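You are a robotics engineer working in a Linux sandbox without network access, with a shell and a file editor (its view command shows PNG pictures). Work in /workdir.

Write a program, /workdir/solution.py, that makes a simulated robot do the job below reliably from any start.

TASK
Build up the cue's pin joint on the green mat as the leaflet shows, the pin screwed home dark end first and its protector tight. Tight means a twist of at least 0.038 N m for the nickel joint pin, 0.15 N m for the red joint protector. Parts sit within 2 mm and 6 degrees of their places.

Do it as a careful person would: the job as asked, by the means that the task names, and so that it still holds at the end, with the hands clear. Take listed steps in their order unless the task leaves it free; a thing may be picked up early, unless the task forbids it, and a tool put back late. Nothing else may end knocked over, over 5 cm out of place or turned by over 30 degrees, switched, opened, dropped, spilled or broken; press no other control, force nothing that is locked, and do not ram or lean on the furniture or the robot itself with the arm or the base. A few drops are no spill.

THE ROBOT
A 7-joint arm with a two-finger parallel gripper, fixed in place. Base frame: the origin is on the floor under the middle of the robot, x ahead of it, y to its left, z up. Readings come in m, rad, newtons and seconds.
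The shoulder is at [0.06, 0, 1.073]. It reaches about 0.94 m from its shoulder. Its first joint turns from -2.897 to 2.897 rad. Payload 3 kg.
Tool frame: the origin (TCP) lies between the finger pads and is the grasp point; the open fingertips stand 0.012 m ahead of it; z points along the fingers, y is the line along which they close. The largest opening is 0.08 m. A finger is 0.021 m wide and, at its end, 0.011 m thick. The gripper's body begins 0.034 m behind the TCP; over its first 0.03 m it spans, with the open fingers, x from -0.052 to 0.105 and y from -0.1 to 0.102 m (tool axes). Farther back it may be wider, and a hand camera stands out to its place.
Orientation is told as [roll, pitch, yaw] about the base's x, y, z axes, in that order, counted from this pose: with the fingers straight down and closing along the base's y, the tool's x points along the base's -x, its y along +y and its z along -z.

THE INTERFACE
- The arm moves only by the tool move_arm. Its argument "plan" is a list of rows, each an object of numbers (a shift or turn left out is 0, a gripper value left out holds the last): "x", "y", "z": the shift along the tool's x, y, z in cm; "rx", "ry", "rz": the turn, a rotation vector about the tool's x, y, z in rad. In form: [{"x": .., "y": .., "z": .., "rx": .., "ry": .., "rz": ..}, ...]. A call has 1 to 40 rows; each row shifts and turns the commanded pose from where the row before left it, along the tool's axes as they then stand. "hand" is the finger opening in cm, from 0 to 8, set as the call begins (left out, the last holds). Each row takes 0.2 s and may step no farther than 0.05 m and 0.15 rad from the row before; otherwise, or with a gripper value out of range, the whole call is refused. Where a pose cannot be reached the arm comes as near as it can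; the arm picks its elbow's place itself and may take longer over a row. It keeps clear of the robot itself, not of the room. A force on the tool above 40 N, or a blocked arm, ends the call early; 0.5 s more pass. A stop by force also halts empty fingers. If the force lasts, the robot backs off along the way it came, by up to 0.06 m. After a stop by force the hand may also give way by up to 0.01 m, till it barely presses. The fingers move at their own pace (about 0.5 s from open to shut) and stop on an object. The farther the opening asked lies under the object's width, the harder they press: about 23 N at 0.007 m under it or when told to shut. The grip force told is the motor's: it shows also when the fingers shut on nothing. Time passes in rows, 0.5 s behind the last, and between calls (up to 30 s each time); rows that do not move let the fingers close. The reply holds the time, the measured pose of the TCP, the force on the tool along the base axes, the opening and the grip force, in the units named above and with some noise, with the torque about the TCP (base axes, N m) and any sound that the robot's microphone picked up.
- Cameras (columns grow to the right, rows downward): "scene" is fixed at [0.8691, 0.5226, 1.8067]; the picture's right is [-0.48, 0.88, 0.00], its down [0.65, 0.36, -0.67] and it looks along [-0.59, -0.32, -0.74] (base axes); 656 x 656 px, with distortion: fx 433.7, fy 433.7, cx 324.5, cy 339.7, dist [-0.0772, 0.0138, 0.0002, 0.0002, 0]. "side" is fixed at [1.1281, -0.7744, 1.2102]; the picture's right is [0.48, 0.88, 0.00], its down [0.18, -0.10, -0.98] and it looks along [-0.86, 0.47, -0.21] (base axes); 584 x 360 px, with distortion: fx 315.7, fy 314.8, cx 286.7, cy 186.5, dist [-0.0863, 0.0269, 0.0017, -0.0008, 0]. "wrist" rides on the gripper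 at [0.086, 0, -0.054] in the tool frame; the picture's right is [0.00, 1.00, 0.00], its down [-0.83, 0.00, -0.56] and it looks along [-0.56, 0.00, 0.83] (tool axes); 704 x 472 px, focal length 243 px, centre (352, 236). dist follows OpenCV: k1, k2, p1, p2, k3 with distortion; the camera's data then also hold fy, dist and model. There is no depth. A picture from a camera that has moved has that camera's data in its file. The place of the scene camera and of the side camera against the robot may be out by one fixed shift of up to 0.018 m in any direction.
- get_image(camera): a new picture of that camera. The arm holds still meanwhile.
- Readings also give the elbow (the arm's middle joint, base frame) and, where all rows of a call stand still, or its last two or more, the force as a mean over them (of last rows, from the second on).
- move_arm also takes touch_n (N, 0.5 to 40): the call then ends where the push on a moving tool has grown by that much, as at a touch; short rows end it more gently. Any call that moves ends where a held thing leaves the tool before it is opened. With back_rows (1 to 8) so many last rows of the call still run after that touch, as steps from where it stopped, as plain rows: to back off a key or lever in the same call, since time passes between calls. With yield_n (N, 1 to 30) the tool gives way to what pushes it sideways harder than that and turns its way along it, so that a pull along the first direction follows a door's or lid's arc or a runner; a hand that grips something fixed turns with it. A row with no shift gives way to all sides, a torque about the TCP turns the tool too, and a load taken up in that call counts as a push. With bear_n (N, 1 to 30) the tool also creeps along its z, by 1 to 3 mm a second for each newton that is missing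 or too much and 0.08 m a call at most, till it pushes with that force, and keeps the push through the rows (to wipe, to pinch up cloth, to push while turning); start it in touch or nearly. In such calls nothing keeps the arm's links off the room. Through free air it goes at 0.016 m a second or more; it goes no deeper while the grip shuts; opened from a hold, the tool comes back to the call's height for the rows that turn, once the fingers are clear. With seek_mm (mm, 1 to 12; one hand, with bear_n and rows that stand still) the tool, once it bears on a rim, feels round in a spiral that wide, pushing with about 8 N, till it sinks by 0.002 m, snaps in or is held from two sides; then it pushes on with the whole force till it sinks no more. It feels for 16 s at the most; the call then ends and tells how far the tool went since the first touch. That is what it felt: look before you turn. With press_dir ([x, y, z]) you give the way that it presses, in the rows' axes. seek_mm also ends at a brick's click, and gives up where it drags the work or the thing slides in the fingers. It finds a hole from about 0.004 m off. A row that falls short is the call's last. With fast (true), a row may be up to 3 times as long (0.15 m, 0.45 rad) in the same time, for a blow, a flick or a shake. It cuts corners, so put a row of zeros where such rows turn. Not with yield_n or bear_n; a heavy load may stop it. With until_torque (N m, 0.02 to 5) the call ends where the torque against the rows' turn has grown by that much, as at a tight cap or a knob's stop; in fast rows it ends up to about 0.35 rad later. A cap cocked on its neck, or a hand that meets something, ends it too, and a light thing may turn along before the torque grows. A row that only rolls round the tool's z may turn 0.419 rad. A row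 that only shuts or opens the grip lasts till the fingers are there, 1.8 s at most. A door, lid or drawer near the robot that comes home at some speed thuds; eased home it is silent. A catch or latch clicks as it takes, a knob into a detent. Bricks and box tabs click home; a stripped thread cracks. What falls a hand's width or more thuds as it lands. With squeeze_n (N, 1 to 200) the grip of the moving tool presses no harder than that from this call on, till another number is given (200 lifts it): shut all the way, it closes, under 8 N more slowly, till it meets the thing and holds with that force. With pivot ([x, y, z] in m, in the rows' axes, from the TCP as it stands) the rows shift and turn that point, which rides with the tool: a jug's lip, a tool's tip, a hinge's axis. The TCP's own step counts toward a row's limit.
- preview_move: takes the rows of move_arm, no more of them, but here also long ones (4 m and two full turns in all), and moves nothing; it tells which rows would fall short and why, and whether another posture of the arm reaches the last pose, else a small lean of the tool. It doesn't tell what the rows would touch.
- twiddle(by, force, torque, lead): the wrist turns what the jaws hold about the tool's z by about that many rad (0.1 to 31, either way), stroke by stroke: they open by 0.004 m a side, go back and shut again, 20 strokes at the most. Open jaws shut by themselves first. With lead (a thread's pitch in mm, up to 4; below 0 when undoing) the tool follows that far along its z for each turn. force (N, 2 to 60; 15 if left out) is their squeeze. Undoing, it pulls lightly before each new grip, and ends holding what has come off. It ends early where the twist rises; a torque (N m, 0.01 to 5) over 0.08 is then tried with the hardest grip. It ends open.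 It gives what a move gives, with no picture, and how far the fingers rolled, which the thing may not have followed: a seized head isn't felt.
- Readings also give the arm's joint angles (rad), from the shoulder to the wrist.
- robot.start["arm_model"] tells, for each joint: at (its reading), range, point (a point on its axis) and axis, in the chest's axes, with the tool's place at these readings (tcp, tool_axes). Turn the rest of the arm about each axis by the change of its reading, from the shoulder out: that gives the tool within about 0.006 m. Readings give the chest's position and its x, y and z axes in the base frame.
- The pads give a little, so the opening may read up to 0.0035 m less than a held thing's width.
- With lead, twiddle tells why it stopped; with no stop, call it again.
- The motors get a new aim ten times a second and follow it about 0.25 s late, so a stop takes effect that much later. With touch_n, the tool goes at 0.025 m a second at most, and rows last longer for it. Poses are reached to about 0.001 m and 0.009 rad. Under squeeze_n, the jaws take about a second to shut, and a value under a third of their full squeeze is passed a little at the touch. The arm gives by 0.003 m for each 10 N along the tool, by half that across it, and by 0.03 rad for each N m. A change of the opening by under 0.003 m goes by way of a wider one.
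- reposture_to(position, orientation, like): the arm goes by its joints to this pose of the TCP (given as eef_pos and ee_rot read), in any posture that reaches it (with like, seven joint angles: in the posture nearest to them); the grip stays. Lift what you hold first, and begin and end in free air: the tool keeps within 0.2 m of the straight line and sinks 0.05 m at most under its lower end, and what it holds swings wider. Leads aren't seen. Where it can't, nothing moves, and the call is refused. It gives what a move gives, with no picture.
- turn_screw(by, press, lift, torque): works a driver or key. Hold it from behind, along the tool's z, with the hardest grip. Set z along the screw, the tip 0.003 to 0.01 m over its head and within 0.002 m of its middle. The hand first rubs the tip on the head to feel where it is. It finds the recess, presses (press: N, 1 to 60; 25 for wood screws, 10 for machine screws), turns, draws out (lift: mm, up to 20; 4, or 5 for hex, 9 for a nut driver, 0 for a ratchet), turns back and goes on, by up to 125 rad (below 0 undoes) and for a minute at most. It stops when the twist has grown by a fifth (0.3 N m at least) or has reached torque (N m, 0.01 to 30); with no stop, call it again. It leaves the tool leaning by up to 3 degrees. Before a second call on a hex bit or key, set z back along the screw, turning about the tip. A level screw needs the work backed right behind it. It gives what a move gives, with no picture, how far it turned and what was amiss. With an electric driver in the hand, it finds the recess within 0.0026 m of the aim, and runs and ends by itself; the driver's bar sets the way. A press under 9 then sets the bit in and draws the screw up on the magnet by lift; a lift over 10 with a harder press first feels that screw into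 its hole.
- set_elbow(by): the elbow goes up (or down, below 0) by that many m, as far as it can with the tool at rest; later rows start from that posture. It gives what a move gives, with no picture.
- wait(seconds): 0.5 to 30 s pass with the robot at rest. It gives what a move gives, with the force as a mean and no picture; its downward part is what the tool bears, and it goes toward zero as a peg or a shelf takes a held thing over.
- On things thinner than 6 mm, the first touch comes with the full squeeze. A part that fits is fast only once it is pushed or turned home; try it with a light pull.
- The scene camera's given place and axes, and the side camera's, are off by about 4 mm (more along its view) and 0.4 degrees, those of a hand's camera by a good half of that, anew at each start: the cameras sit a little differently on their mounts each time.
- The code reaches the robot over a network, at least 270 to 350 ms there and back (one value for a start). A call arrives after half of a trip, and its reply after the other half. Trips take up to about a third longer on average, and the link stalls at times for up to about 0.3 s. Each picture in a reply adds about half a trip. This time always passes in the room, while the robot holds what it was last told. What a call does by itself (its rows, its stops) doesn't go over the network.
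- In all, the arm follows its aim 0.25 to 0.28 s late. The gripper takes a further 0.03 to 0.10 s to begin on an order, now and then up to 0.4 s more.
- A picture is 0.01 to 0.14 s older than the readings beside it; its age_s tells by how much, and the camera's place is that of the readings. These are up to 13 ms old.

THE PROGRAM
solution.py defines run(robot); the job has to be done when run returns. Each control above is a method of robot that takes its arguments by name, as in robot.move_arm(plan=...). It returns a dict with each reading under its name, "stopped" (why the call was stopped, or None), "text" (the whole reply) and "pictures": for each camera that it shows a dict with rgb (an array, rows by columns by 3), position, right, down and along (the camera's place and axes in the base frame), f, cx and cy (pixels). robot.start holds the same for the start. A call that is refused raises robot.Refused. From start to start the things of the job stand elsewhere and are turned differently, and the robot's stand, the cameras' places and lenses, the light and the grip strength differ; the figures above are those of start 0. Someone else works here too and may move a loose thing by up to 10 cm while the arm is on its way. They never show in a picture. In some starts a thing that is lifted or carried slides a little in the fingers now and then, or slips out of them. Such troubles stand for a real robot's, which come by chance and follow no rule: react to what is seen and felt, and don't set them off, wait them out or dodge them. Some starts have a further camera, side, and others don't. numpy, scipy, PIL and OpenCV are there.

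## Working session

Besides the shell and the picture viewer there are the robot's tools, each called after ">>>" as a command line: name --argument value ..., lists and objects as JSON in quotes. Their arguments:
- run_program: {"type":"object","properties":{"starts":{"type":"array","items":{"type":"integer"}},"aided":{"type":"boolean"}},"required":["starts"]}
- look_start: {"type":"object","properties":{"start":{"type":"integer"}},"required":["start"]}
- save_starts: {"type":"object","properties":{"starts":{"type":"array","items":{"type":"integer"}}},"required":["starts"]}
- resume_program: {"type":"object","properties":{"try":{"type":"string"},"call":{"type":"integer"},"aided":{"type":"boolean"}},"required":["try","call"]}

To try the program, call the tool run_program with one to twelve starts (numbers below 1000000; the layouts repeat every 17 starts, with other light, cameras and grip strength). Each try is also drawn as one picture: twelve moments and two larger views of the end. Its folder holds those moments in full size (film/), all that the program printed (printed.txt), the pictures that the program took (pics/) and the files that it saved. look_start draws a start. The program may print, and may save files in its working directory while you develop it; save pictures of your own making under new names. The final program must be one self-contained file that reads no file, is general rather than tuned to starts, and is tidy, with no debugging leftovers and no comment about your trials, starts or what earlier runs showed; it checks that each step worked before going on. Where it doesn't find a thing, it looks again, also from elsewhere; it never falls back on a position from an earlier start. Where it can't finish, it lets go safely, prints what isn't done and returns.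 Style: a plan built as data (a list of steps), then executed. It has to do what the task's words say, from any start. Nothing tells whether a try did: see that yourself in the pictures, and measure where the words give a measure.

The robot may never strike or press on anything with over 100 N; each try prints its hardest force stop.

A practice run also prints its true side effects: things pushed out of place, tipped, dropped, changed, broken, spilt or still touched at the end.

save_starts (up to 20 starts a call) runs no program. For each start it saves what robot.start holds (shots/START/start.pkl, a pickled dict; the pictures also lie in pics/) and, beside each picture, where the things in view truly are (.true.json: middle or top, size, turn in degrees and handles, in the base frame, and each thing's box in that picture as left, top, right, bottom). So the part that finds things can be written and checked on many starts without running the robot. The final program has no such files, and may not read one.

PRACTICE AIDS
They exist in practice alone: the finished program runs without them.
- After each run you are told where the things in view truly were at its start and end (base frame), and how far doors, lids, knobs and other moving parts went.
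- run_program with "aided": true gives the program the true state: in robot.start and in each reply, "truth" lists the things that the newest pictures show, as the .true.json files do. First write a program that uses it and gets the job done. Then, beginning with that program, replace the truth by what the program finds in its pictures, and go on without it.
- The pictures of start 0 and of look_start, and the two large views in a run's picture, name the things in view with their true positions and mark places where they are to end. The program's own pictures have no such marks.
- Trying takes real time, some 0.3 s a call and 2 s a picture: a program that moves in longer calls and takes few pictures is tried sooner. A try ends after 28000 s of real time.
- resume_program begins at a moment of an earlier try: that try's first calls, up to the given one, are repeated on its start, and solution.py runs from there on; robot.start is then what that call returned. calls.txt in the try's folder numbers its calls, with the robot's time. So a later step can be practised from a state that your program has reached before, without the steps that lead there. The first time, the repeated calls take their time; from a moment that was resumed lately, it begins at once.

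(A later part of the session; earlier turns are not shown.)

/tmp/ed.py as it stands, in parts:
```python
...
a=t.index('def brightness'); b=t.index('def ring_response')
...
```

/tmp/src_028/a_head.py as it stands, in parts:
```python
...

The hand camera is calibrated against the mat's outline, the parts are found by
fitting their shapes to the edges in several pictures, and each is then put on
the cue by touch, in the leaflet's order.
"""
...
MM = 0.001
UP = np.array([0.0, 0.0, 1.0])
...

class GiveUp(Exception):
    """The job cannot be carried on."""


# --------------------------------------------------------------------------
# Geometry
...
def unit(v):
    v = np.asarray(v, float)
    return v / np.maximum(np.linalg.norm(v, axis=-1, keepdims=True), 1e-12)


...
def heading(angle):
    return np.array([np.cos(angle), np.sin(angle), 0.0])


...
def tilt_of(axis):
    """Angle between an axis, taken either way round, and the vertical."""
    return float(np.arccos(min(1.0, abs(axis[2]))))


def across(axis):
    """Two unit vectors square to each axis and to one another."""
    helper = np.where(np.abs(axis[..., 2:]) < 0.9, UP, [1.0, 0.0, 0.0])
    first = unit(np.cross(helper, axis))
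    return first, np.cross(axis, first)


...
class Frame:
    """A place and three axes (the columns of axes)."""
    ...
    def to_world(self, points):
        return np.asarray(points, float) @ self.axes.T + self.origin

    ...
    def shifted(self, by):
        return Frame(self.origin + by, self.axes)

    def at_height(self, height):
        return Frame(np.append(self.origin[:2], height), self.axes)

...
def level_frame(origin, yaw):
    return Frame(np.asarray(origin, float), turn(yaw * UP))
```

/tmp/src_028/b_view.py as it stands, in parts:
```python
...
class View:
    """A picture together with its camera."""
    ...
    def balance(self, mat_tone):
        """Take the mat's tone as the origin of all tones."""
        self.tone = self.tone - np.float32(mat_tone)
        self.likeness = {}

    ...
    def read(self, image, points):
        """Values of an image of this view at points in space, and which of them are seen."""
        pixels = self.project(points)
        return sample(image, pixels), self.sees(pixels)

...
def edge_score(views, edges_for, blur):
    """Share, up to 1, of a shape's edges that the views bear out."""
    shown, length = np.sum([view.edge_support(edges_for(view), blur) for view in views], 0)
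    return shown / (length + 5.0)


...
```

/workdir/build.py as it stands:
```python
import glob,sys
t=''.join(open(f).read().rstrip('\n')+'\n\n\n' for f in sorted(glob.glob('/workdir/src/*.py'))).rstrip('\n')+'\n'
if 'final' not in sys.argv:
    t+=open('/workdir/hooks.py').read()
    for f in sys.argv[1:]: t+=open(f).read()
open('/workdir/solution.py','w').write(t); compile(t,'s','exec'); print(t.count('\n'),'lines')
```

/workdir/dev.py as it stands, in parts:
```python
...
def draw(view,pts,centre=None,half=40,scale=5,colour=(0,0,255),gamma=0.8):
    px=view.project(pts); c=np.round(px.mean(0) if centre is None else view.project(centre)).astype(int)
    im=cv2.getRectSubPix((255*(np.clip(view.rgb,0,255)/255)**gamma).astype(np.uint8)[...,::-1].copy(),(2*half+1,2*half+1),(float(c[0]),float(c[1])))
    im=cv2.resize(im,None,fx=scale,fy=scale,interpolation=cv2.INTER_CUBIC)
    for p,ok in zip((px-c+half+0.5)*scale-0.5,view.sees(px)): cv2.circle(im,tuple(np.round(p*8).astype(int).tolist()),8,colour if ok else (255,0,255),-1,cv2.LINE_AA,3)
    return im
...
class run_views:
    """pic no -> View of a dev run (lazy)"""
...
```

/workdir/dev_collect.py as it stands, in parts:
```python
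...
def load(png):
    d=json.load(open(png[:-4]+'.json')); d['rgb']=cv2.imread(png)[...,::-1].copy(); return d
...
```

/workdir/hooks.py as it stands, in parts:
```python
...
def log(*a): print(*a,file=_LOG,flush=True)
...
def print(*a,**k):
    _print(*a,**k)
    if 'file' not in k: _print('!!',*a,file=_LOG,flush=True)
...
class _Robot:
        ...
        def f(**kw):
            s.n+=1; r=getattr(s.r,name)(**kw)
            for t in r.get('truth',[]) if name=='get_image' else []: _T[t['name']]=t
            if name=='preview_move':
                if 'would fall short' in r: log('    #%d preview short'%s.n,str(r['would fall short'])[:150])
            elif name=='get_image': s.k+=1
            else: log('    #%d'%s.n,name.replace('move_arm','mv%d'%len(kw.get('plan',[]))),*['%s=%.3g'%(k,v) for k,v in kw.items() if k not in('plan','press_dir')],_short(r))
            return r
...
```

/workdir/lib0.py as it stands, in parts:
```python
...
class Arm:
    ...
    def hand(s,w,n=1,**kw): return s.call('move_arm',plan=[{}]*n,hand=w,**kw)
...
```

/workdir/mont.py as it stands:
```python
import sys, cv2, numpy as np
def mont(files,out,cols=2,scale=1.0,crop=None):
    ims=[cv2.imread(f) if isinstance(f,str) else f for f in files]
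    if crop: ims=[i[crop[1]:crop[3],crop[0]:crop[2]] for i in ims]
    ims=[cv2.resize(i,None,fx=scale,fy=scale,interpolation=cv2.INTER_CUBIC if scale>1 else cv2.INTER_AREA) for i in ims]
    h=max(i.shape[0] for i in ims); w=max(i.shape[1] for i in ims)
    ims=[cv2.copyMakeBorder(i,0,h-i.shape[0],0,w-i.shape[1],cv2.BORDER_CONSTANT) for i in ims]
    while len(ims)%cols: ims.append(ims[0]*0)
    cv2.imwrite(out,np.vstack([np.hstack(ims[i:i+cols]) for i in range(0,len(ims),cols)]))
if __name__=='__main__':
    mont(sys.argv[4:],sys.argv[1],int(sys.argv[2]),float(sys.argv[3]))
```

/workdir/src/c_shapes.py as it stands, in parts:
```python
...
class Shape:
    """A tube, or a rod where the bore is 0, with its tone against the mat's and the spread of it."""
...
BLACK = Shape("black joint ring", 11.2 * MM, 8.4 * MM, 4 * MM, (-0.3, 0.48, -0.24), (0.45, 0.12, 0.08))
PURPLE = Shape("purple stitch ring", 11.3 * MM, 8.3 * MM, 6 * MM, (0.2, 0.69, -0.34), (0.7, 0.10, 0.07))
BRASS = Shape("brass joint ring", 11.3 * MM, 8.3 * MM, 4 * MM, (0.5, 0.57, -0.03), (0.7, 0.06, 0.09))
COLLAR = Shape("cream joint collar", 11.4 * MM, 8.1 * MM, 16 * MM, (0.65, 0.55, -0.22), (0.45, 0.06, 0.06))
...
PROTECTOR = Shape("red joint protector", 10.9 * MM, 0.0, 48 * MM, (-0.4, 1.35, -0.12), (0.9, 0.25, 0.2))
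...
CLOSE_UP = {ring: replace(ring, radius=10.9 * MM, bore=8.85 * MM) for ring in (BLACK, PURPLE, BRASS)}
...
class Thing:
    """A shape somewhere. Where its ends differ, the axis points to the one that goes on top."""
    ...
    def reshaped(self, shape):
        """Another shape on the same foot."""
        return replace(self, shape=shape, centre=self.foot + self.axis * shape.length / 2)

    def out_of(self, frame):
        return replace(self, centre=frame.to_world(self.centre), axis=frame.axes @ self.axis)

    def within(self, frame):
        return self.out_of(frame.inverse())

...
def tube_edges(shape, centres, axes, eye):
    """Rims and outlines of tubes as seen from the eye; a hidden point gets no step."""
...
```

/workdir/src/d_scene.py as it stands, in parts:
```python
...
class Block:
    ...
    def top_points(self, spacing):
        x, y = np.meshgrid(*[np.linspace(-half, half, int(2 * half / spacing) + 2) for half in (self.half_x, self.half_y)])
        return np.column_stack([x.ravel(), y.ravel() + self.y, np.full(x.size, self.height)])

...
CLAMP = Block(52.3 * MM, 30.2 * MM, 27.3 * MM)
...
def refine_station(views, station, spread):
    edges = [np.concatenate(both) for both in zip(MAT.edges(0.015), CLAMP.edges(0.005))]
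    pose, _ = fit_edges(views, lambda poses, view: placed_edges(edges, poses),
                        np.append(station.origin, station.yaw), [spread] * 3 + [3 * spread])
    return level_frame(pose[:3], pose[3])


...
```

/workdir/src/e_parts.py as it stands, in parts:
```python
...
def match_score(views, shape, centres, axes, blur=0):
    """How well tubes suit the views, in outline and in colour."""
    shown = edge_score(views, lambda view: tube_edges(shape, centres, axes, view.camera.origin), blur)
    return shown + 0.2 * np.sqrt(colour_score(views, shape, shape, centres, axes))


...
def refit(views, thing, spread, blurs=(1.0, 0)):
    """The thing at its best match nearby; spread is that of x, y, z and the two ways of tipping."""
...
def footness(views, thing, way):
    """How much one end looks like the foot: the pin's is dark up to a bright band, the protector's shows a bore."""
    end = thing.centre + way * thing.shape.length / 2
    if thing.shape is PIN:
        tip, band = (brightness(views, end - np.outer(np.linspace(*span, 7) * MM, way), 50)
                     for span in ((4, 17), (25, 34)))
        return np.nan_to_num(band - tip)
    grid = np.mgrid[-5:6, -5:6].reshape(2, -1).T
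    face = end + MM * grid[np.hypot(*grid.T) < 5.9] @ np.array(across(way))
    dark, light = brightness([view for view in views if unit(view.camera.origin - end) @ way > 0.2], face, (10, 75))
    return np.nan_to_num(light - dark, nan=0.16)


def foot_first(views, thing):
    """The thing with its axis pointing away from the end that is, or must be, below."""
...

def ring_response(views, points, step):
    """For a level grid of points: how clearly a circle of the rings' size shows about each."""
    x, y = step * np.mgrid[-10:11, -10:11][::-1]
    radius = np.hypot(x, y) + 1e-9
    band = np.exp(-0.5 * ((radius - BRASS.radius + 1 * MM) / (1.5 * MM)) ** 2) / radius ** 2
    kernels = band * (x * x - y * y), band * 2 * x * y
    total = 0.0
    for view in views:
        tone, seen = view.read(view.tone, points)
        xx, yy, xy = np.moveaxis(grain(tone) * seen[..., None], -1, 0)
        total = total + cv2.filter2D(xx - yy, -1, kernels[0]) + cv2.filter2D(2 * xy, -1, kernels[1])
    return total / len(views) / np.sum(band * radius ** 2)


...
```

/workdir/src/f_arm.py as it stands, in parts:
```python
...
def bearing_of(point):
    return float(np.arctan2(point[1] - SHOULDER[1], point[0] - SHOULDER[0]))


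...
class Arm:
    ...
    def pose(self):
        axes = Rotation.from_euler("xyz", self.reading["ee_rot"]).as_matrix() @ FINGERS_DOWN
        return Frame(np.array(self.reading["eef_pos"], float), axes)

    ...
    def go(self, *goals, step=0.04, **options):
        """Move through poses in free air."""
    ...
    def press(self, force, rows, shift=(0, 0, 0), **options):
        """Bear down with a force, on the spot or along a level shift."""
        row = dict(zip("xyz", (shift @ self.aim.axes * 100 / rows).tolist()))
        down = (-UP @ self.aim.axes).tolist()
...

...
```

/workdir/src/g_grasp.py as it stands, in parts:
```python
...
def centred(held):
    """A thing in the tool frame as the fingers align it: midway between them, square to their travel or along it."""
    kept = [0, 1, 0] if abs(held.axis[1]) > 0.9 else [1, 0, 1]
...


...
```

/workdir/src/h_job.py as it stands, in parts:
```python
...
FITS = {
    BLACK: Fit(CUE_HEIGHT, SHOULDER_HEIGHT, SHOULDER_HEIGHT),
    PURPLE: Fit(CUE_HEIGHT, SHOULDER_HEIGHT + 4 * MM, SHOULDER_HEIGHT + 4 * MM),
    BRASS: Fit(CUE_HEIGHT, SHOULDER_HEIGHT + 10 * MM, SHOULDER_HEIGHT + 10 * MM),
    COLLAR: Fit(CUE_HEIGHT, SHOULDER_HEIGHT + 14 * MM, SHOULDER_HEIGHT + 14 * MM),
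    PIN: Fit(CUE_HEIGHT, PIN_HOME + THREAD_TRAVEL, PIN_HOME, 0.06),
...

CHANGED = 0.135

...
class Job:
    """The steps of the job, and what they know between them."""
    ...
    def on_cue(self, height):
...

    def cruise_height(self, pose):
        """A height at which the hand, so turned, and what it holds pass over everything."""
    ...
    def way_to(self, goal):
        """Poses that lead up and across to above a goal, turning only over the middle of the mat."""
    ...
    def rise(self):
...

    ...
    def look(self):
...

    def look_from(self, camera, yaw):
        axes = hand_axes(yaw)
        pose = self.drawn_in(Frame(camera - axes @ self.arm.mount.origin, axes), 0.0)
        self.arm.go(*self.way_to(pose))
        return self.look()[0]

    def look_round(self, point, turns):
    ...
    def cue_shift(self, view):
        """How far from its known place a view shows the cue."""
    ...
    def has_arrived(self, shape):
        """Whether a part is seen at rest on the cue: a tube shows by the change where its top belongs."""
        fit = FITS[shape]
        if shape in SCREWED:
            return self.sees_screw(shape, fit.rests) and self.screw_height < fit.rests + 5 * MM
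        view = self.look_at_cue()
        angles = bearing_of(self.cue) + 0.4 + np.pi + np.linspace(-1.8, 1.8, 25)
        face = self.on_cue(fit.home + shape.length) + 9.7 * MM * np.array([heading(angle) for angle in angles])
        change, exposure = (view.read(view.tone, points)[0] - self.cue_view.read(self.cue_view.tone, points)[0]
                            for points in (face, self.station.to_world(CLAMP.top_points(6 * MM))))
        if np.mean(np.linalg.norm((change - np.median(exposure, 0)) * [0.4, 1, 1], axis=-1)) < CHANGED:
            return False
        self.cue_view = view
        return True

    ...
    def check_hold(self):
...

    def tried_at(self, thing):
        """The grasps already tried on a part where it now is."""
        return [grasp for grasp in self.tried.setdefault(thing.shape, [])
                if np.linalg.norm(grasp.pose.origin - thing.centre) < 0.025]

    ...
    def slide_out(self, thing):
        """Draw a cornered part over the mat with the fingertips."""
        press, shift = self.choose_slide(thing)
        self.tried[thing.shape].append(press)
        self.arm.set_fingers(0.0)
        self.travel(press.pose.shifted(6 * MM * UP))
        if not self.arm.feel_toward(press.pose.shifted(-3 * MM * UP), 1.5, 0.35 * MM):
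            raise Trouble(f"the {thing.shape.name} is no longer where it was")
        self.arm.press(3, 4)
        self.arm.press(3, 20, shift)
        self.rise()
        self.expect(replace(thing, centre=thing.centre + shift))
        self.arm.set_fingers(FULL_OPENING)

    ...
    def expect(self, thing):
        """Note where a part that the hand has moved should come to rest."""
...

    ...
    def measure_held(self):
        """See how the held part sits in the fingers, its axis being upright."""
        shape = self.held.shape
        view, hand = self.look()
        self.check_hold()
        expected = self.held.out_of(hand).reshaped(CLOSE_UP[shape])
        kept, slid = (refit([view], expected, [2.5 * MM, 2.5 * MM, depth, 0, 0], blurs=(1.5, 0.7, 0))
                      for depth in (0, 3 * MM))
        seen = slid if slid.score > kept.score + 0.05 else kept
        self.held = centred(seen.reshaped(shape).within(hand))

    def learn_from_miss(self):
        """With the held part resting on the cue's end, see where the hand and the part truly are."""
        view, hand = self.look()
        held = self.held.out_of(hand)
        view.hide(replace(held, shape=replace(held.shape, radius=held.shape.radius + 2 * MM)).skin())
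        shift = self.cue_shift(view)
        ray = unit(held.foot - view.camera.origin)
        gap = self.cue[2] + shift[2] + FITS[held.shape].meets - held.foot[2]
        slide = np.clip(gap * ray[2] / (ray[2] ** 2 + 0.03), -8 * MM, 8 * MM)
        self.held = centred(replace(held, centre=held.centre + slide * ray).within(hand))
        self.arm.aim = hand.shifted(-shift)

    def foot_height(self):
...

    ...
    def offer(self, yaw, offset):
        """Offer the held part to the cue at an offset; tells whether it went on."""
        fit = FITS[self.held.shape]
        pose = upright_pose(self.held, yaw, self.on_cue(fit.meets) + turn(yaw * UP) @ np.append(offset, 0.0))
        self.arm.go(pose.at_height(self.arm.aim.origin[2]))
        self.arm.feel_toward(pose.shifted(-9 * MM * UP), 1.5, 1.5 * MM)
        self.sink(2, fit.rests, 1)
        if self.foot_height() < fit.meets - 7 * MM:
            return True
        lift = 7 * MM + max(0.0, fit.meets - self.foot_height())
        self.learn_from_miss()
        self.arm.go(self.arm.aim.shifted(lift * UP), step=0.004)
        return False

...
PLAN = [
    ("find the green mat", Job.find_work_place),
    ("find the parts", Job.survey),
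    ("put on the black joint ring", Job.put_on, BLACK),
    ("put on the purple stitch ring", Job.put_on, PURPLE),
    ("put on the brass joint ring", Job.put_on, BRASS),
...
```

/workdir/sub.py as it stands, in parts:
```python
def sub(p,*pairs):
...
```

```bash
cd /workdir && cat > /tmp/arr2.py <<'EOF'
exec(open('/workdir/dev.py').read())
import re,types
SH=dict(black=BLACK,purple=PURPLE,brass=BRASS,cream=COLLAR)
out=[]
for run in sorted(glob.glob('runs/02[6789]_start*')+glob.glob('runs/030_start*')):
    try: V=run_views(run)
    except Exception as e: continue
    j=Job.__new__(Job); j.fitted=[]; before=None; sh=None
    try:
      for l in open(run+'/log.txt'):
        w=l.split()
        if not w: continue
        vec=lambda k=0:np.array(re.findall(r'\[(.*?)\]',l)[k].split(),float)
        if w[0]=='SURVEY' and before is None:
            j.cue=vec(1)*MM; k=int(w[2]); views=[V[i] for i in range(k-8,k-3)]
            yaw=views[2].hand.yaw-np.pi/2
            j.station=refine_station(views,level_frame(vec(0)*MM,yaw),2*MM)
            before=V[k]; before.camera=before.camera.shifted(-j.cue_shift(before))
        if w[0]=='STEP' and w[1]=='put' and w[4] in SH: sh=SH[w[4]]
        if w[0]=='ARRIVED' and before is None: break
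        if w[0]=='ARRIVED':
            now=V[int(w[2])]
            now.camera=now.camera.shifted(-j.cue_shift(now))
            def pack(v): return (v.raw.copy(),v.camera.origin,v.camera.axes,v.focal,v.centre,V.d[int(w[2])][-1])
            out.append(dict(run=run[5:],sh=w and [k for k in SH if SH[k] is sh][0],said=w[3]=='True',val=w[4],cue=j.cue,station=(j.station.origin,j.station.axes),before=pack(before),now=pack(now)))
            if w[3]=='True': before=now; j.fitted.append(sh)
    except Exception as e: print(run,e)
print(len(out))
pickle.dump(out,open('/tmp/arr2.pkl','wb'))
for o in out: print(o['run'],o['sh'],o['said'],o['val'],end='; ')
EOF
time python /tmp/arr2.py; ls -la /tmp/arr2.pkl; df -h /workdir /tmp | cat
```

```text
107
027_start38 black True 0.79; 027_start38 purple True 0.65; 027_start38 brass False 0.09; 027_start38 brass True 0.42; 027_start38 cream True 0.80; 027_start48 black True 0.87; 027_start48 purple True 0.65; 027_start48 brass True 0.44; 027_start48 cream True 0.83; 028_start53 black False 0.08; 028_start53 black True 1.02; 028_start53 purple True 0.67; 028_start53 brass False 0.14; 028_start53 brass True 0.48; 028_start53 cream False 0.14; 028_start53 cream True 0.45; 028_start56 black True 1.04; 028_start56 purple True 0.59; 028_start56 brass True 0.21; 028_start56 cream False 0.03; 028_start56 cream True 0.37; 028_start57 black True 0.82; 028_start57 purple True 0.63; 028_start57 brass False 0.11; 028_start57 brass True 0.40; 028_start57 cream False 0.07; 028_start57 cream True 0.73; 028_start60 black True 0.87; 028_start60 purple True 0.59; 028_start60 brass False 0.12; 028_start60 brass True 0.35; 028_start60 cream False 0.07; 028_start60 cream True 0.84; 028_start62 black True 0.85; 028_start62 purple True 0.56; 028_start62 brass False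 0.08; 028_start62 brass False 0.07; 028_start62 brass False 0.10; 028_start62 brass False 0.10; 028_start67 black True 0.85; 028_start67 purple True 0.61; 028_start67 brass False 0.08; 028_start67 brass True 0.34; 028_start67 cream False 0.08; 028_start67 cream True 0.70; 029_start70 black False 0.01; 029_start70 black False 0.02; 029_start70 black False 0.02; 029_start70 black False 0.04; 029_start73 black False 0.03; 029_start73 black False 0.02; 029_start73 black True 0.46; 029_start73 purple True 0.44; 029_start73 brass False 0.04; 029_start73 brass True 0.28; 029_start73 cream False 0.03; 029_start73 cream True 0.49; 029_start77 black False 0.02; 029_start77 black False 0.02; 029_start77 black False 0.02; 029_start77 black False 0.02; 029_start79 black False 0.03; 029_start79 black True 0.38; 029_start79 purple True 0.39; 029_start79 brass False 0.04; 029_start79 brass False 0.05; 029_start79 brass False 0.05; 030_start70 black False 0.02; 030_start70 black False 0.02; 030_start70 black True 0.40; 030_start70 purple False 0.06; 030_start70 purple True 0.34; 030_start70 brass False 0.05; 030_start70 brass False 0.03; 030_start70 brass True 0.22; 030_start70 cream False 0.11; 030_start70 cream False 0.03; 030_start70 cream True 0.23; 030_start77 black False 0.02; 030_start77 black False 0.04; 030_start77 black False 0.02; 030_start77 black True 0.35; 030_start77 purple True 0.36; 030_start77 brass False 0.03; 030_start77 brass False 0.03; 030_start77 brass True 0.22; 030_start77 cream False 0.05; 030_start77 cream False 0.04; 030_start77 cream True 0.52; 030_start79 black False 0.03; 030_start79 black True 0.40; 030_start79 purple True 0.39; 030_start79 brass False 0.04; 030_start79 brass False 0.03; 030_start79 brass True 0.24; 030_start79 cream True 0.24; 030_start80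 black False 0.02; 030_start80 black False 0.02; 030_start80 black False 0.02; 030_start80 black True 0.33; 030_start80 purple True 0.31; 030_start80 brass False 0.03; 030_start80 brass False 0.03; 030_start80 brass True 0.21; 030_start80 cream False 0.05; 030_start80 cream False 0.03; 030_start80 cream True 0.48; -rw-r--r-- 1 agent agent 213395475 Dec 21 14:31 /tmp/arr2.pkl
Filesystem      Size  Used Avail Use% Mounted on
/dev/vda        252G  4.1G   78G   5% /
/dev/vda        252G  4.1G   78G   5% /
real	0m52.241s
user	0m40.394s
sys	0m9.305s
```

```bash
cd /workdir && cat > /tmp/arr3.py <<'EOF'
exec(open('/workdir/dev.py').read())
O=pickle.load(open('/tmp/arr2.pkl','rb'))
def mk(p):
    v=View(dict(rgb=p[0],f=p[3][0],cx=p[4][0]+.5,cy=p[4][1]+.5),Frame(p[1],p[2])); 
    if p[5] is not None: v.balance(p[5])
    return v
ims=[]
for o in O:
    if o['run'] in('030_start79','030_start70','030_start77') and o['sh'] in('cream','brass') and (o['said'] or float(o['val'])>0.1):
        sh={'cream':COLLAR,'brass':BRASS}[o['sh']]; fit=FITS[sh]
        angles = bearing_of(o['cue']) + 0.4 + np.pi + np.linspace(-1.8, 1.8, 9)
        face = o['cue']+UP*(fit.home + sh.length) + 9.7 * MM * np.array([heading(angle) for angle in angles])
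        ims.append(np.vstack([draw(mk(o[k]),face,o['cue']+UP*.066,half=32,scale=3) for k in('before','now')])); print(o['run'],o['sh'],o['said'],o['val'])
cv2.imwrite('/workdir/v/arr.png',np.hstack(ims))
EOF
python /tmp/arr3.py
```

```text
030_start70 brass True 0.22
030_start70 cream False 0.11
030_start70 cream True 0.23
030_start77 brass True 0.22
030_start77 cream True 0.52
030_start79 brass True 0.24
030_start79 cream True 0.24
```

View /workdir/v/arr.png

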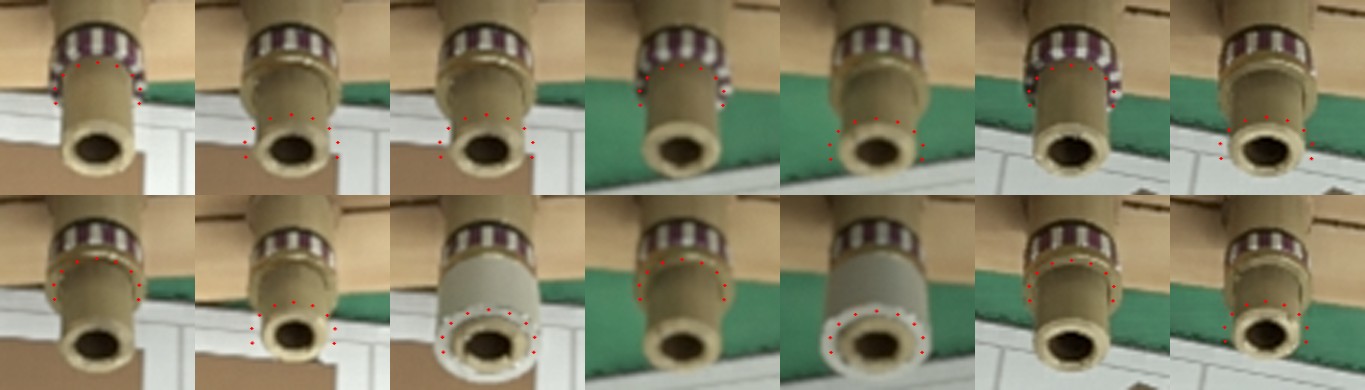

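```bash
cd /workdir && cat > /tmp/arr4.py <<'EOF'
exec(open('/workdir/dev.py').read())
O=pickle.load(open('/tmp/arr2.pkl','rb'))
def mk(p):
    v=View(dict(rgb=p[0],f=p[3][0],cx=p[4][0]+.5,cy=p[4][1]+.5),Frame(p[1],p[2])); 
    if p[5] is not None: v.balance(p[5])
    return v
R={}
for o in O:
    sh=dict(black=BLACK,purple=PURPLE,brass=BRASS,cream=COLLAR)[o['sh']]; fit=FITS[sh]
    truth=o['said'] and (o['run'],o['sh']) not in (('028_start56','brass'),('030_start79','cream'))
    b,n=mk(o['before']),mk(o['now']); st=Frame(*o['station']); ref=st.to_world(CLAMP.top_points(6*MM))
    g=np.median(n.read(n.tone,ref)[0]-b.read(b.tone,ref)[0],0); row=[]
    for span,levels,wt in ((1.8,[sh.length],[.4,1,1]),(1.8,np.arange(sh.length,3*MM,-4*MM),[.4,1,1]),(1.3,np.arange(sh.length,3*MM,-4*MM),[.4,1,1]),(1.3,np.arange(sh.length,3*MM,-4*MM),[.25,1,1]),(1.8,np.arange(sh.length,3*MM,-4*MM),[.2,1,1])):
        angles = bearing_of(o['cue']) + 0.4 + np.pi + np.linspace(-span, span, 25)
        face = np.concatenate([o['cue']+UP*(fit.home + l) + 9.7 * MM * np.array([heading(angle) for angle in angles]) for l in levels])
        e=n.read(n.tone,face)[0]-b.read(b.tone,face)[0]-g
        row.append(np.linalg.norm(e*wt,axis=-1).mean())
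    moved=np.linalg.norm(o['before'][1]-o['now'][1])>0.005
    R.setdefault((o['sh'],truth,moved),[]).append(row)
for k in sorted(R): a=np.array(R[k]); print(k,len(a),'min' if k[1] else 'max',(a.min(0) if k[1] else a.max(0)).round(2))
EOF
python /tmp/arr4.py
```

```text
('black', False, np.False_) 19 max [0.04 0.04 0.04 0.03 0.03]
('black', False, np.True_) 2 max [0.04 0.04 0.04 0.03 0.02]
('black', True, np.False_) 12 min [0.33 0.33 0.32 0.23 0.19]
('black', True, np.True_) 2 min [0.45 0.45 0.47 0.32 0.28]
('brass', False, np.False_) 21 max [0.07 0.07 0.06 0.05 0.06]
('brass', False, np.True_) 1 max [0.05 0.05 0.05 0.04 0.04]
('brass', True, np.False_) 10 min [0.21 0.21 0.17 0.15 0.19]
('brass', True, np.True_) 1 min [0.26 0.26 0.21 0.19 0.23]
('cream', False, np.False_) 9 max [0.07 0.05 0.05 0.04 0.04]
('cream', False, np.True_) 4 max [0.24 0.13 0.07 0.07 0.11]
('cream', True, np.False_) 8 min [0.23 0.22 0.25 0.22 0.19]
('cream', True, np.True_) 3 min [0.25 0.23 0.27 0.23 0.19]
('purple', False, np.True_) 1 max [0.06 0.06 0.02 0.02 0.05]
('purple', True, np.False_) 14 min [0.31 0.31 0.27 0.25 0.29]
```

```bash
cd /workdir && python - <<'EOF'
from sub import sub
sub('src/h_job.py',
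'''        self.arm.go(*self.way_to(pose))
        return self.look()[0]
''','''        self.arm.go(*self.way_to(pose), pose.at_height(max(pose.origin[2], self.cruise_height(pose))))
        return self.look()[0]
''',
'CHANGED = 0.135','CHANGED = 0.125',
'''a tube shows by the change where its top belongs."""''','''a tube shows by the change where it belongs."""''',
'''        angles = bearing_of(self.cue) + 0.4 + np.pi + np.linspace(-1.8, 1.8, 25)
        face = self.on_cue(fit.home + shape.length) + 9.7 * MM * np.array([heading(angle) for angle in angles])
        change, exposure = (view.read(view.tone, points)[0] - self.cue_view.read(self.cue_view.tone, points)[0]
                            for points in (face, self.station.to_world(CLAMP.top_points(6 * MM))))
''','''        angles = bearing_of(self.cue) + 0.4 + np.pi + np.linspace(-1.5, 1.5, 25)
        wall = [self.on_cue(fit.home + level) + 9.7 * MM * heading(angle)
                for level, angle in product(np.arange(shape.length, 3 * MM, -4 * MM), angles)]
        change, exposure = (view.read(view.tone, points)[0] - self.cue_view.read(self.cue_view.tone, points)[0]
                            for points in (wall, self.station.to_world(CLAMP.top_points(6 * MM))))
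''',
'''        shape = self.held.shape
        view, hand = self.look()
        self.check_hold()
        expected = self.held.out_of(hand).reshaped(CLOSE_UP[shape])
        kept, slid = (refit([view], expected, [2.5 * MM, 2.5 * MM, depth, 0, 0], blurs=(1.5, 0.7, 0))
                      for depth in (0, 3 * MM))
        seen = slid if slid.score > kept.score + 0.05 else kept
        self.held = centred(seen.reshaped(shape).within(hand))
''','''        view, hand = self.look()
        self.check_hold()
        locate = held_from_side if self.holds_sideways() else held_from_above
        self.held = centred(locate(view, self.held.out_of(hand)).within(hand))
''',
'''    def tried_at(self, thing):''','''    def holds_sideways(self):
        """Whether the hand has to lean far over to bring the held part upright."""
        return tilt_of(self.held.axis) > 0.7

    def tried_at(self, thing):''',
'''        if self.foot_height() < fit.meets - 7 * MM:
            return True
        lift = 7 * MM + max(0.0, fit.meets - self.foot_height())
        self.learn_from_miss()
        self.arm.go(self.arm.aim.shifted(lift * UP), step=0.004)
''','''        depth = fit.meets - self.foot_height()
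        if depth > 7 * MM and self.foot_height() > fit.rests - 5 * MM:
            return True
        if depth < 7 * MM and not self.holds_sideways():
            self.learn_from_miss()
        self.arm.go(self.arm.aim.shifted((7 * MM + max(0.0, depth)) * UP), step=0.004)
''',
'''        shift = self.cue_shift(view)
        ray =''','''        shift = np.clip(self.cue_shift(view), -3 * MM, 3 * MM)
        ray =''')
sub('src/e_parts.py','''def ring_response(''','''def held_from_above(view, thing):
    """An upright part in the fingers, placed by its foot. It has slid up or down only if that fits clearly better."""
    foot = thing.reshaped(CLOSE_UP[thing.shape])
    kept, slid = (refit([view], foot, [2.5 * MM, 2.5 * MM, depth, 0, 0], blurs=(1.5, 0.7, 0)) for depth in (0, 3 * MM))
    return (slid if slid.score > kept.score + 0.05 else kept).reshaped(thing.shape)


def held_from_side(view, thing):
    """An upright part in the fingers, moved only by a clear shift across the line of sight."""
    shift = refit([view], thing, [1.5 * MM] * 3 + [0, 0], blurs=(1.5, 0.7, 0)).centre - thing.centre
    ray = unit(thing.centre - view.camera.origin)
    shift -= ray * (ray @ shift)
    return replace(thing, centre=thing.centre + shift * (np.linalg.norm(shift) > 2.5 * MM))


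def ring_response(''')
EOF
grep -n "DARK" -B2 runs/02[6-9]_start*/log.txt runs/030_start*/log.txt | grep -A2 "CLOSE.*red" | grep -v '^--' | sed 's/runs\///; s/\/log.txt//' | paste - - - | awk '{print $1,$4,"tilt",$10,$11,$(NF-3),$NF}' | head -40; grep -h "SINK" runs/02[67]_start*/log.txt | awk '{print $NF}' | sort -n | head -8 | xargs
```

```text
028_start60-416- 89 tilt 90 sc 0.22 0.08
028_start60-451- 100 tilt 90 sc 0.30 0.08
030_start70-840- 197 tilt 90 sc 0.51 0.04
030_start70-878- 208 tilt 90 sc 0.19 0.04
030_start70-905- 211 tilt 90 sc 0.32 0.16
030_start70-947- 217 tilt 90 sc 0.36 0.05
030_start70-1010- 228 tilt 90 sc 0.45 0.11
030_start70-1038- 232 tilt 90 sc 0.24 0.11
030_start70-1076- 242 tilt 90 sc 0.23 0.06
030_start77-969- 205 tilt 90 sc 0.16 0.05
030_start77-994- 209 tilt 90 sc 0.16 0.05
030_start77-1071- 220 tilt 90 sc 0.16 0.05
030_start80-602- 133 tilt 90 sc 0.16 0.13
030_start80-630- 136 tilt 90 sc 0.23 0.14
-1.3 -1.3 -1.1 -1.0 -0.7 -0.7 -0.6 -0.6
```

```bash
cd /workdir && cat > /tmp/pe.py <<'EOF'
exec(open('/workdir/dev.py').read())
import re
cases=[]
for run in sorted(glob.glob('runs/02[0-9]_start*')+glob.glob('runs/03[0-9]_start*')):
    try: L=open(run+'/log.txt').read().split('\n'); V=run_views(run)
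    except Exception: continue
    for i,l in enumerate(L):
        if 'CLOSE' in l and ' red ' in l and 'DARK' in L[i+1]:
            k=int(l.split()[2]); c=np.array(re.findall(r'\[(.*?)\]',l)[0].split(),float)*MM
            try: views=[V[n] for n in range(k-2,k+1)]
            except Exception: continue
            axes=np.array([heading(a) for a in np.arange(36)*np.pi/36]); s=match_score(views,PROTECTOR,np.tile(c,(36,1)),axes,1.0)
            t=refit(views,Thing(PROTECTOR,c,axes[s.argmax()]),[1*MM,1*MM,1*MM,.08,.15]); t=foot_first(views,t)
            cases.append((run[5:],k,[(v.raw.copy(),v.camera.origin,v.camera.axes,v.focal,v.centre,V.d[k][-1],v.clear) for v in views],t.centre,t.axis,t.score))
pickle.dump(cases,open('/tmp/pe.pkl','wb')); print(len(cases))
EOF
python /tmp/pe.py; cat > /tmp/pe2.py <<'EOF'
exec(open('/workdir/dev.py').read())
C=pickle.load(open('/tmp/pe.pkl','rb'))
def mk(p):
    v=View(dict(rgb=p[0],f=p[3][0],cx=p[4][0]+.5,cy=p[4][1]+.5),Frame(p[1],p[2])); v.balance(p[5]); v.clear=p[6]; return v
cols=[]
for run,k,ps,c,a,sc in C:
    views=[mk(p) for p in ps]; t=Thing(PROTECTOR,c,a); ims=[]; txt=''
    for way in (-a,a):
        end=c+way*.024; f=[unit(v.camera.origin-end)@way for v in views]; v=views[int(np.argmax(f))]
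        ims.append(draw(v,end[None],end,half=20,scale=3,gamma=.6)); txt+=' %.2f(f%.2f)'%(footness(views,t,way),max(f))
    cols.append(np.vstack(ims)); print(run,k,'%.2f'%sc,txt)
while len(cols)%10: cols.append(cols[0]*0)
cv2.imwrite('/workdir/v/pe.png',np.vstack([np.hstack(cols[i:i+10]) for i in range(0,len(cols),10)]))
EOF
python /tmp/pe2.py
```

```text
15
024_start0 66 0.75  0.16(f0.05) 0.08(f0.50)
028_start60 89 0.73  0.20(f0.38) 0.05(f0.36)
028_start60 100 0.72  0.32(f0.42) 0.07(f0.33)
030_start70 197 0.76  0.51(f0.33) 0.11(f0.41)
030_start70 208 0.78  0.19(f0.30) 0.15(f0.41)
030_start70 211 0.79  0.31(f0.29) 0.16(f0.39)
030_start70 217 0.76  0.16(f0.17) 0.06(f0.48)
030_start70 228 0.78  0.44(f0.37) 0.16(f0.37)
030_start70 232 0.79  0.27(f0.29) 0.21(f0.40)
030_start70 242 0.78  0.23(f0.33) 0.06(f0.34)
030_start77 205 0.77  0.16(f0.08) 0.08(f0.45)
030_start77 209 0.78  0.16(f0.11) 0.05(f0.42)
030_start77 220 0.77  0.16(f0.08) 0.08(f0.45)
030_start80 133 0.76  0.16(f0.19) 0.06(f0.37)
030_start80 136 0.75  0.24(f0.33) 0.07(f0.35)
```

View /workdir/v/pe.png

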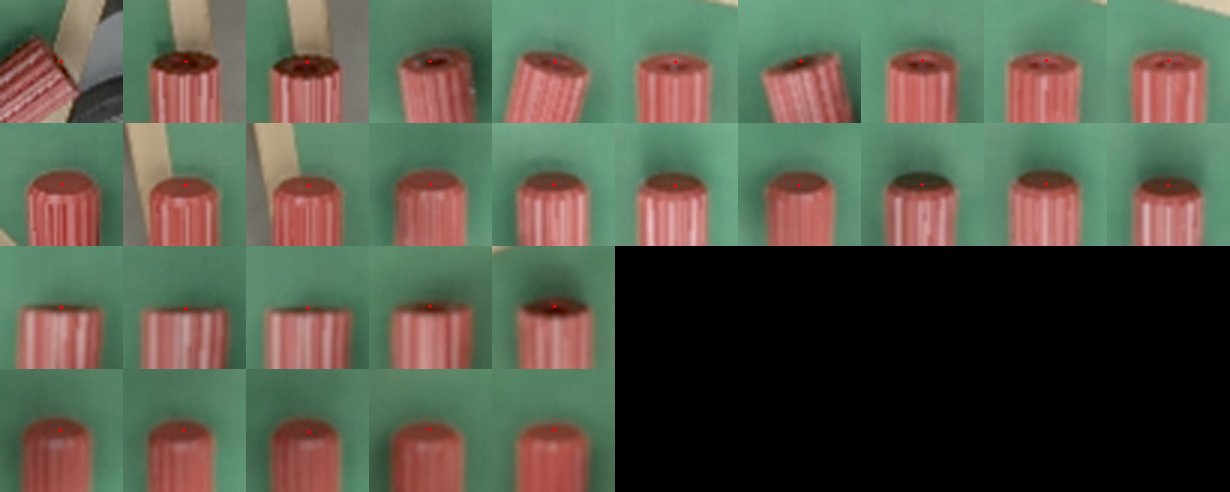

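```bash
cd /workdir && cat > /tmp/pe3.py <<'EOF'
exec(open('/workdir/dev.py').read())
C=pickle.load(open('/tmp/pe.pkl','rb'))
def mk(p):
    v=View(dict(rgb=p[0],f=p[3][0],cx=p[4][0]+.5,cy=p[4][1]+.5),Frame(p[1],p[2])); v.balance(p[5]); v.clear=p[6]; return v
def es(views,end,way,r,b,L):
    sh=Shape('',r*MM,b*MM,L*MM); cs=end+np.outer(np.linspace(-2,2,17)*MM-sh.length/2,way); ax=np.tile(way,(17,1))
    return edge_score(views,lambda v:tube_edges(sh,cs,ax,v.camera.origin),0).max()
R=[]
for run,k,ps,c,a,sc in C:
    views=[mk(p) for p in ps]; row=[]
    for way in (-a,a):
        end=c+way*.024
        row.append([es(views,end,way,r,b,L) for r,b,L in [(11,0,4),(10.5,0,4),(10,0,4),(9.5,0,4),(9,0,4),(8.5,0,4),(8,0,4),(10.8,4.7,4),(10.8,4.,4),(10.8,5.5,4)]])
    R.append(row)
R=np.array(R); print(R.mean(0))
for i in (0,1,7,8,9):
  for j in (3,4,5,6):
    d=(R[:,0,i]-R[:,0,j])-(R[:,1,i]-R[:,1,j]); print(i,j,'%.3f %.3f min %.3f'%(d.mean(),d.std(),d.min()))
EOF
python /tmp/pe3.py
```

```text
[[0.37 0.37 0.35 0.34 0.33 0.31 0.3  0.33 0.34 0.33]
 [0.35 0.35 0.36 0.36 0.36 0.35 0.35 0.33 0.33 0.33]]
0 3 0.037 0.020 min -0.013
0 4 0.051 0.025 min -0.016
0 5 0.060 0.029 min -0.005
0 6 0.062 0.031 min -0.009
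1 3 0.028 0.018 min -0.015
1 4 0.042 0.023 min -0.018
1 5 0.052 0.026 min -0.007
1 6 0.054 0.028 min -0.011
7 3 0.021 0.020 min -0.012
7 4 0.035 0.024 min -0.004
7 5 0.045 0.026 min 0.007
7 6 0.047 0.027 min 0.003
8 3 0.025 0.020 min -0.008
8 4 0.039 0.024 min -0.002
8 5 0.049 0.027 min 0.005
8 6 0.050 0.028 min 0.005
9 3 0.018 0.018 min -0.008
9 4 0.032 0.022 min -0.008
9 5 0.042 0.025 min 0.003
9 6 0.044 0.026 min -0.001
```

```bash
cd /workdir && cat > /tmp/pe4.py <<'EOF'
exec(open('/tmp/pe3.py').read().split('R=[]')[0])
def var(views,end,way,rad,kind):
    vs=[v for v in views if unit(v.camera.origin-end)@way>0.2]
    if not vs: return np.nan
    grid=np.mgrid[-8:9,-8:9].reshape(2,-1).T; r=np.hypot(*grid.T); out=[]
    for sh in ([0] if kind<2 else [-1,0,1]):
        face=end+sh*MM*way+MM*grid@np.array(across(way))
        t=np.concatenate([v.read(v.tone,face[r<rad])[0] for v in vs])
        out.append(np.percentile(t[:,0],75)-np.percentile(t[:,0],10) if kind%2==0 else np.linalg.norm(t.std(0)))
    return min(out)
V=[([mk(p) for p in ps],c,a) for run,k,ps,c,a,sc in C]
for rad in (4,5,6):
  for kind in range(4):
    R=np.array([[var(views,c+w*.024,w,rad,kind) for w in(-a,a)] for views,c,a in V])
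    print(rad,kind,'open',np.sort(R[:,0])[:3].round(3),'closed',np.sort(R[:,1])[-3:].round(3))
EOF
python /tmp/pe4.py 2>&1 | sed 's/\[/[ /'
```

```text
4 0 open [ 0.16 0.18 0.2 ] closed [0.07 0.07 0.09]
4 1 open [ 0.11 0.12 0.13] closed [0.11 0.12 0.16]
4 2 open [ 0.07 0.07 0.1 ] closed [0.05 0.06 0.06]
4 3 open [ 0.09 0.09 0.1 ] closed [0.07 0.09 0.09]
5 0 open [ 0.16 0.2  0.23] closed [0.09 0.09 0.12]
5 1 open [ 0.12 0.14 0.15] closed [0.14 0.16 0.21]
5 2 open [ 0.09 0.1  0.13] closed [0.07 0.07 0.07]
5 3 open [ 0.1  0.11 0.12] closed [0.1  0.12 0.13]
6 0 open [ 0.19 0.2  0.23] closed [0.16 0.16 0.21]
6 1 open [ 0.14 0.17 0.17] closed [0.2  0.22 0.27]
6 2 open [ 0.12 0.15 0.18] closed [0.07 0.08 0.08]
6 3 open [ 0.13 0.14 0.15] closed [0.16 0.17 0.19]
```

```bash
cd /workdir && python - <<'EOF'
from sub import sub
sub('src/e_parts.py','grid[np.hypot(*grid.T) < 5.9]','grid[np.hypot(*grid.T) < 4]','np.mgrid[-5:6, -5:6].reshape(2, -1).T\n    face','np.mgrid[-3:4, -3:4].reshape(2, -1).T\n    face','nan=0.16','nan=0.125')
sub('src/h_job.py','''        self.arm.press(3, 4)
        self.arm.press(3, 20, shift)
        self.rise()
        self.expect(replace(thing, centre=thing.centre + shift))
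''','''        self.arm.press(4, 4)
        self.arm.press(4, 30, shift)
        self.rise()
''')
sub('src/a_head.py','''class GiveUp(Exception):
    """The job cannot be carried on."""


''','',"The hand camera is calibrated against the mat's outline, the parts are found by\nfitting their shapes to the edges in several pictures, and each is then put on\nthe cue by touch, in the leaflet's order.",
"The hand camera is calibrated against the finger pads, the parts are found by\nfitting their shapes to the edges in several pictures, and each is then put on\nthe cue by touch, in the leaflet's order. PLAN, at the end, lists the steps.")
EOF
cat /tmp/all.sh; cat /tmp/f.py; (time bash /tmp/all.sh /tmp/f.py) 2>&1 | cut -c1-220 | tail -25
```

```text
export OMP_NUM_THREADS=1 OPENBLAS_NUM_THREADS=1; cd /workdir; python $1 0 1 2 3 4 5 6 7 8 > /tmp/o1 2>&1 & python $1 9 10 11 12 13 14 15 16 > /tmp/o2 2>&1; wait; cat /tmp/o1 /tmp/o2
exec(open('/workdir/dev.py').read())
ST=pickle.load(open('stations.pkl','rb'))
SH=dict(red=PROTECTOR,cream=COLLAR,purple=PURPLE,brass=BRASS,black=BLACK,nickel=PIN)
out={}
for s in map(int,sys.argv[1:]):
    d,V=views_of(s); T=d['truth']; o,yw,bo,by,tone=ST[s]; st=level_frame(o,yw); t0=time.time()
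    for v in V.values(): v.balance(tone)
    vs=[V[k] for k in ['s1','s3','s2','s0','s4']]; line=''; B=Bench(st,level_frame(bo,by),pickle.load(open('leaflets.pkl','rb'))[s]); rp=B.round_places(vs,10)
    for k,sh in SH.items():
        fits=B.candidates(vs,sh,rp); f=fits[0]; B.parts[sh]=f; t=T[NAMES[k]]; out[s,k]=(f.centre,f.axis,f.score)
        e=(f.centre-t['centre'])*1000
        rank=([i for i,p in enumerate(rp) if np.hypot(*(p-t['centre'])[:2])<.006]+[-1])[0]
        other=[B.rating(g) for g in fits if np.linalg.norm(g.centre-t['centre'])>0.015]
        line+=' | %s%d %.1f %+.1f t%.0f/%.0f s%.2f%s'%(k[:3],rank,np.hypot(*e[:2]),e[2],np.degrees(tilt_of(f.axis)),t.get('tilt') or 0,f.score,' (%.2f)'%max(other) if other else '')
    print(s,line,'%.0fs'%(time.time()-t0),flush=True)
pickle.dump(out,open('/tmp/found%s.pkl'%sys.argv[1],'wb'))
0  | red-1 1.3 -0.5 t90/90 s0.80 (0.45) | cre-1 1.0 -1.0 t29/31 s0.77 (0.47) | pur2 0.9 -0.4 t0/0 s0.73 (0.49) | bra1 1.0 -0.4 t0/0 s0.81 (0.43) | bla0 0.7 -0.4 t0/0 s0.81 (0.33) | nic8 0.8 -1.4 t0/0 s0.52 19s
1  | red1 1.4 -0.5 t0/0 s0.70 (0.45) | cre-1 0.5 -0.5 t0/0 s0.67 (0.49) | pur0 0.2 -0.5 t0/0 s0.70 (0.20) | bra2 0.8 +2.1 t28/28 s0.66 (0.29) | bla4 1.7 -0.5 t0/0 s0.59 (0.31) | nic9 0.2 -1.5 t0/0 s0.48 16s
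2  | red4 0.4 -0.5 t0/0 s0.78 (0.42) | cre3 0.7 -0.5 t0/0 s0.82 (0.52) | pur2 0.7 -0.5 t0/0 s0.70 (0.43) | bra0 0.6 -0.5 t0/0 s0.82 (0.32) | bla1 0.2 -0.5 t0/0 s0.69 (0.30) | nic-1 0.8 -1.5 t0/0 s0.53 19s
3  | red-1 2.2 -0.3 t0/0 s0.64 | cre3 1.1 -0.0 t11/11 s0.71 (0.44) | pur1 1.3 -0.3 t0/0 s0.63 (0.36) | bra0 0.6 -0.3 t0/0 s0.74 (0.28) | bla2 0.2 -1.0 t27/27 s0.66 (0.30) | nic4 0.7 -1.3 t0/0 s0.47 18s
4  | red1 0.2 -0.5 t0/0 s0.72 (0.52) | cre-1 0.4 -0.1 t90/90 s0.65 | pur6 1.3 +0.9 t39/40 s0.54 (0.35) | bra2 102.0 -2.6 t54/0 s0.48 (0.45) | bla0 0.3 -0.5 t0/0 s0.67 (0.42) | nic5 1.7 -1.5 t0/0 s0.47 18s
5  | red3 0.7 -0.4 t0/0 s0.77 (0.49) | cre-1 0.6 -0.4 t0/0 s0.75 (0.49) | pur2 0.4 -0.4 t0/0 s0.70 (0.40) | bra0 0.2 -0.4 t0/0 s0.81 (0.31) | bla1 1.0 -0.4 t0/0 s0.57 (0.32) | nic6 0.6 -1.4 t0/0 s0.52 18s
6  | red2 0.6 -0.3 t0/0 s0.75 (0.57) | cre-1 0.4 -0.3 t0/0 s0.78 (0.48) | pur1 0.4 -0.3 t0/0 s0.74 (0.37) | bra9 1.3 -0.3 t0/0 s0.58 (0.35) | bla0 0.1 -0.3 t0/0 s0.68 (0.34) | nic8 0.3 -1.3 t0/0 s0.53 19s
7  | red3 1.0 +0.0 t0/0 s0.73 (0.50) | cre1 0.3 +0.0 t0/0 s0.81 (0.39) | pur2 0.2 +0.0 t0/0 s0.67 (0.34) | bra0 0.6 +0.0 t0/0 s0.75 (0.27) | bla5 0.4 +1.0 t30/28 s0.56 (0.33) | nic8 0.7 -1.0 t0/0 s0.49 18s
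8  | red3 1.4 -0.6 t0/0 s0.82 (0.49) | cre4 0.5 -0.6 t0/0 s0.83 (0.44) | pur2 0.4 -0.6 t0/0 s0.78 (0.22) | bra0 0.4 -0.6 t0/0 s0.74 (0.35) | bla1 0.9 -0.6 t0/0 s0.72 (0.32) | nic-1 1.2 -1.6 t0/0 s0.54 19s
9  | red4 1.4 +0.4 t0/0 s0.68 (0.44) | cre3 2.1 +0.4 t0/0 s0.79 (0.49) | pur2 0.5 +0.4 t0/0 s0.73 (0.44) | bra0 0.2 +0.4 t0/0 s0.83 (0.30) | bla1 0.8 +0.4 t0/0 s0.67 (0.29) | nic-1 2.2 -0.6 t0/0 s0.49 19s
10  | red3 0.2 -0.6 t0/0 s0.72 (0.39) | cre4 0.2 -0.6 t0/0 s0.74 (0.46) | pur1 0.9 -0.6 t0/0 s0.72 (0.21) | bra2 0.9 -0.6 t0/0 s0.73 (0.28) | bla0 0.3 -0.6 t0/0 s0.63 (0.39) | nic-1 0.3 -1.6 t0/0 s0.48 18s
11  | red3 0.9 +0.0 t0/0 s0.80 (0.44) | cre5 0.9 +0.0 t0/0 s0.77 (0.49) | pur2 0.6 +0.0 t0/0 s0.70 (0.45) | bra0 0.7 +0.0 t0/0 s0.85 (0.34) | bla1 0.5 +0.0 t0/0 s0.72 (0.32) | nic9 0.6 -1.0 t0/0 s0.48 19s
12  | red3 1.1 -0.5 t0/0 s0.81 (0.49) | cre-1 0.6 -0.5 t0/0 s0.72 | pur2 1.1 -0.5 t0/0 s0.70 (0.40) | bra0 0.0 -0.5 t0/0 s0.84 (0.39) | bla1 1.0 -0.5 t0/0 s0.77 (0.35) | nic7 0.6 -1.5 t0/0 s0.54 19s
13  | red2 1.4 +0.1 t0/0 s0.79 (0.42) | cre3 1.0 +0.1 t0/0 s0.77 (0.42) | pur4 1.2 +0.1 t0/0 s0.69 (0.20) | bra1 1.0 +0.1 t0/0 s0.58 (0.36) | bla0 1.1 +0.1 t0/0 s0.75 (0.33) | nic-1 0.9 -0.9 t0/0 s0.53 19s
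14  | red5 0.4 -0.2 t0/0 s0.80 (0.48) | cre-1 1.4 -0.2 t0/0 s0.72 (0.41) | pur1 0.5 -0.2 t0/0 s0.72 (0.46) | bra2 0.5 +0.8 t45/45 s0.69 (0.41) | bla0 0.9 -0.2 t0/0 s0.79 (0.35) | nic9 0.3 -1.2 t0/0 s0.56 18s
15  | red2 0.8 -0.0 t0/0 s0.81 | cre-1 0.3 +1.1 t28/31 s0.75 (0.43) | pur7 0.2 +1.1 t32/32 s0.63 (0.45) | bra1 0.1 -0.0 t0/0 s0.63 (0.39) | bla0 0.5 -0.0 t0/0 s0.77 (0.30) | nic9 0.6 -1.0 t0/0 s0.52 18s
16  | red2 0.8 -0.3 t0/0 s0.80 (0.48) | cre5 0.4 -0.3 t0/0 s0.77 (0.48) | pur1 0.7 -0.3 t0/0 s0.70 (0.43) | bra0 0.7 -0.3 t0/0 s0.81 (0.37) | bla3 0.3 -0.3 t0/0 s0.70 (0.32) | nic-1 0.6 -1.3 t0/0 s0.53 20s

real	3m0.219s
user	5m11.078s
sys	0m18.101s
```

```bash
cd /workdir && python build.py && cp -r src /tmp/src_031
```

```text
1776 lines
```

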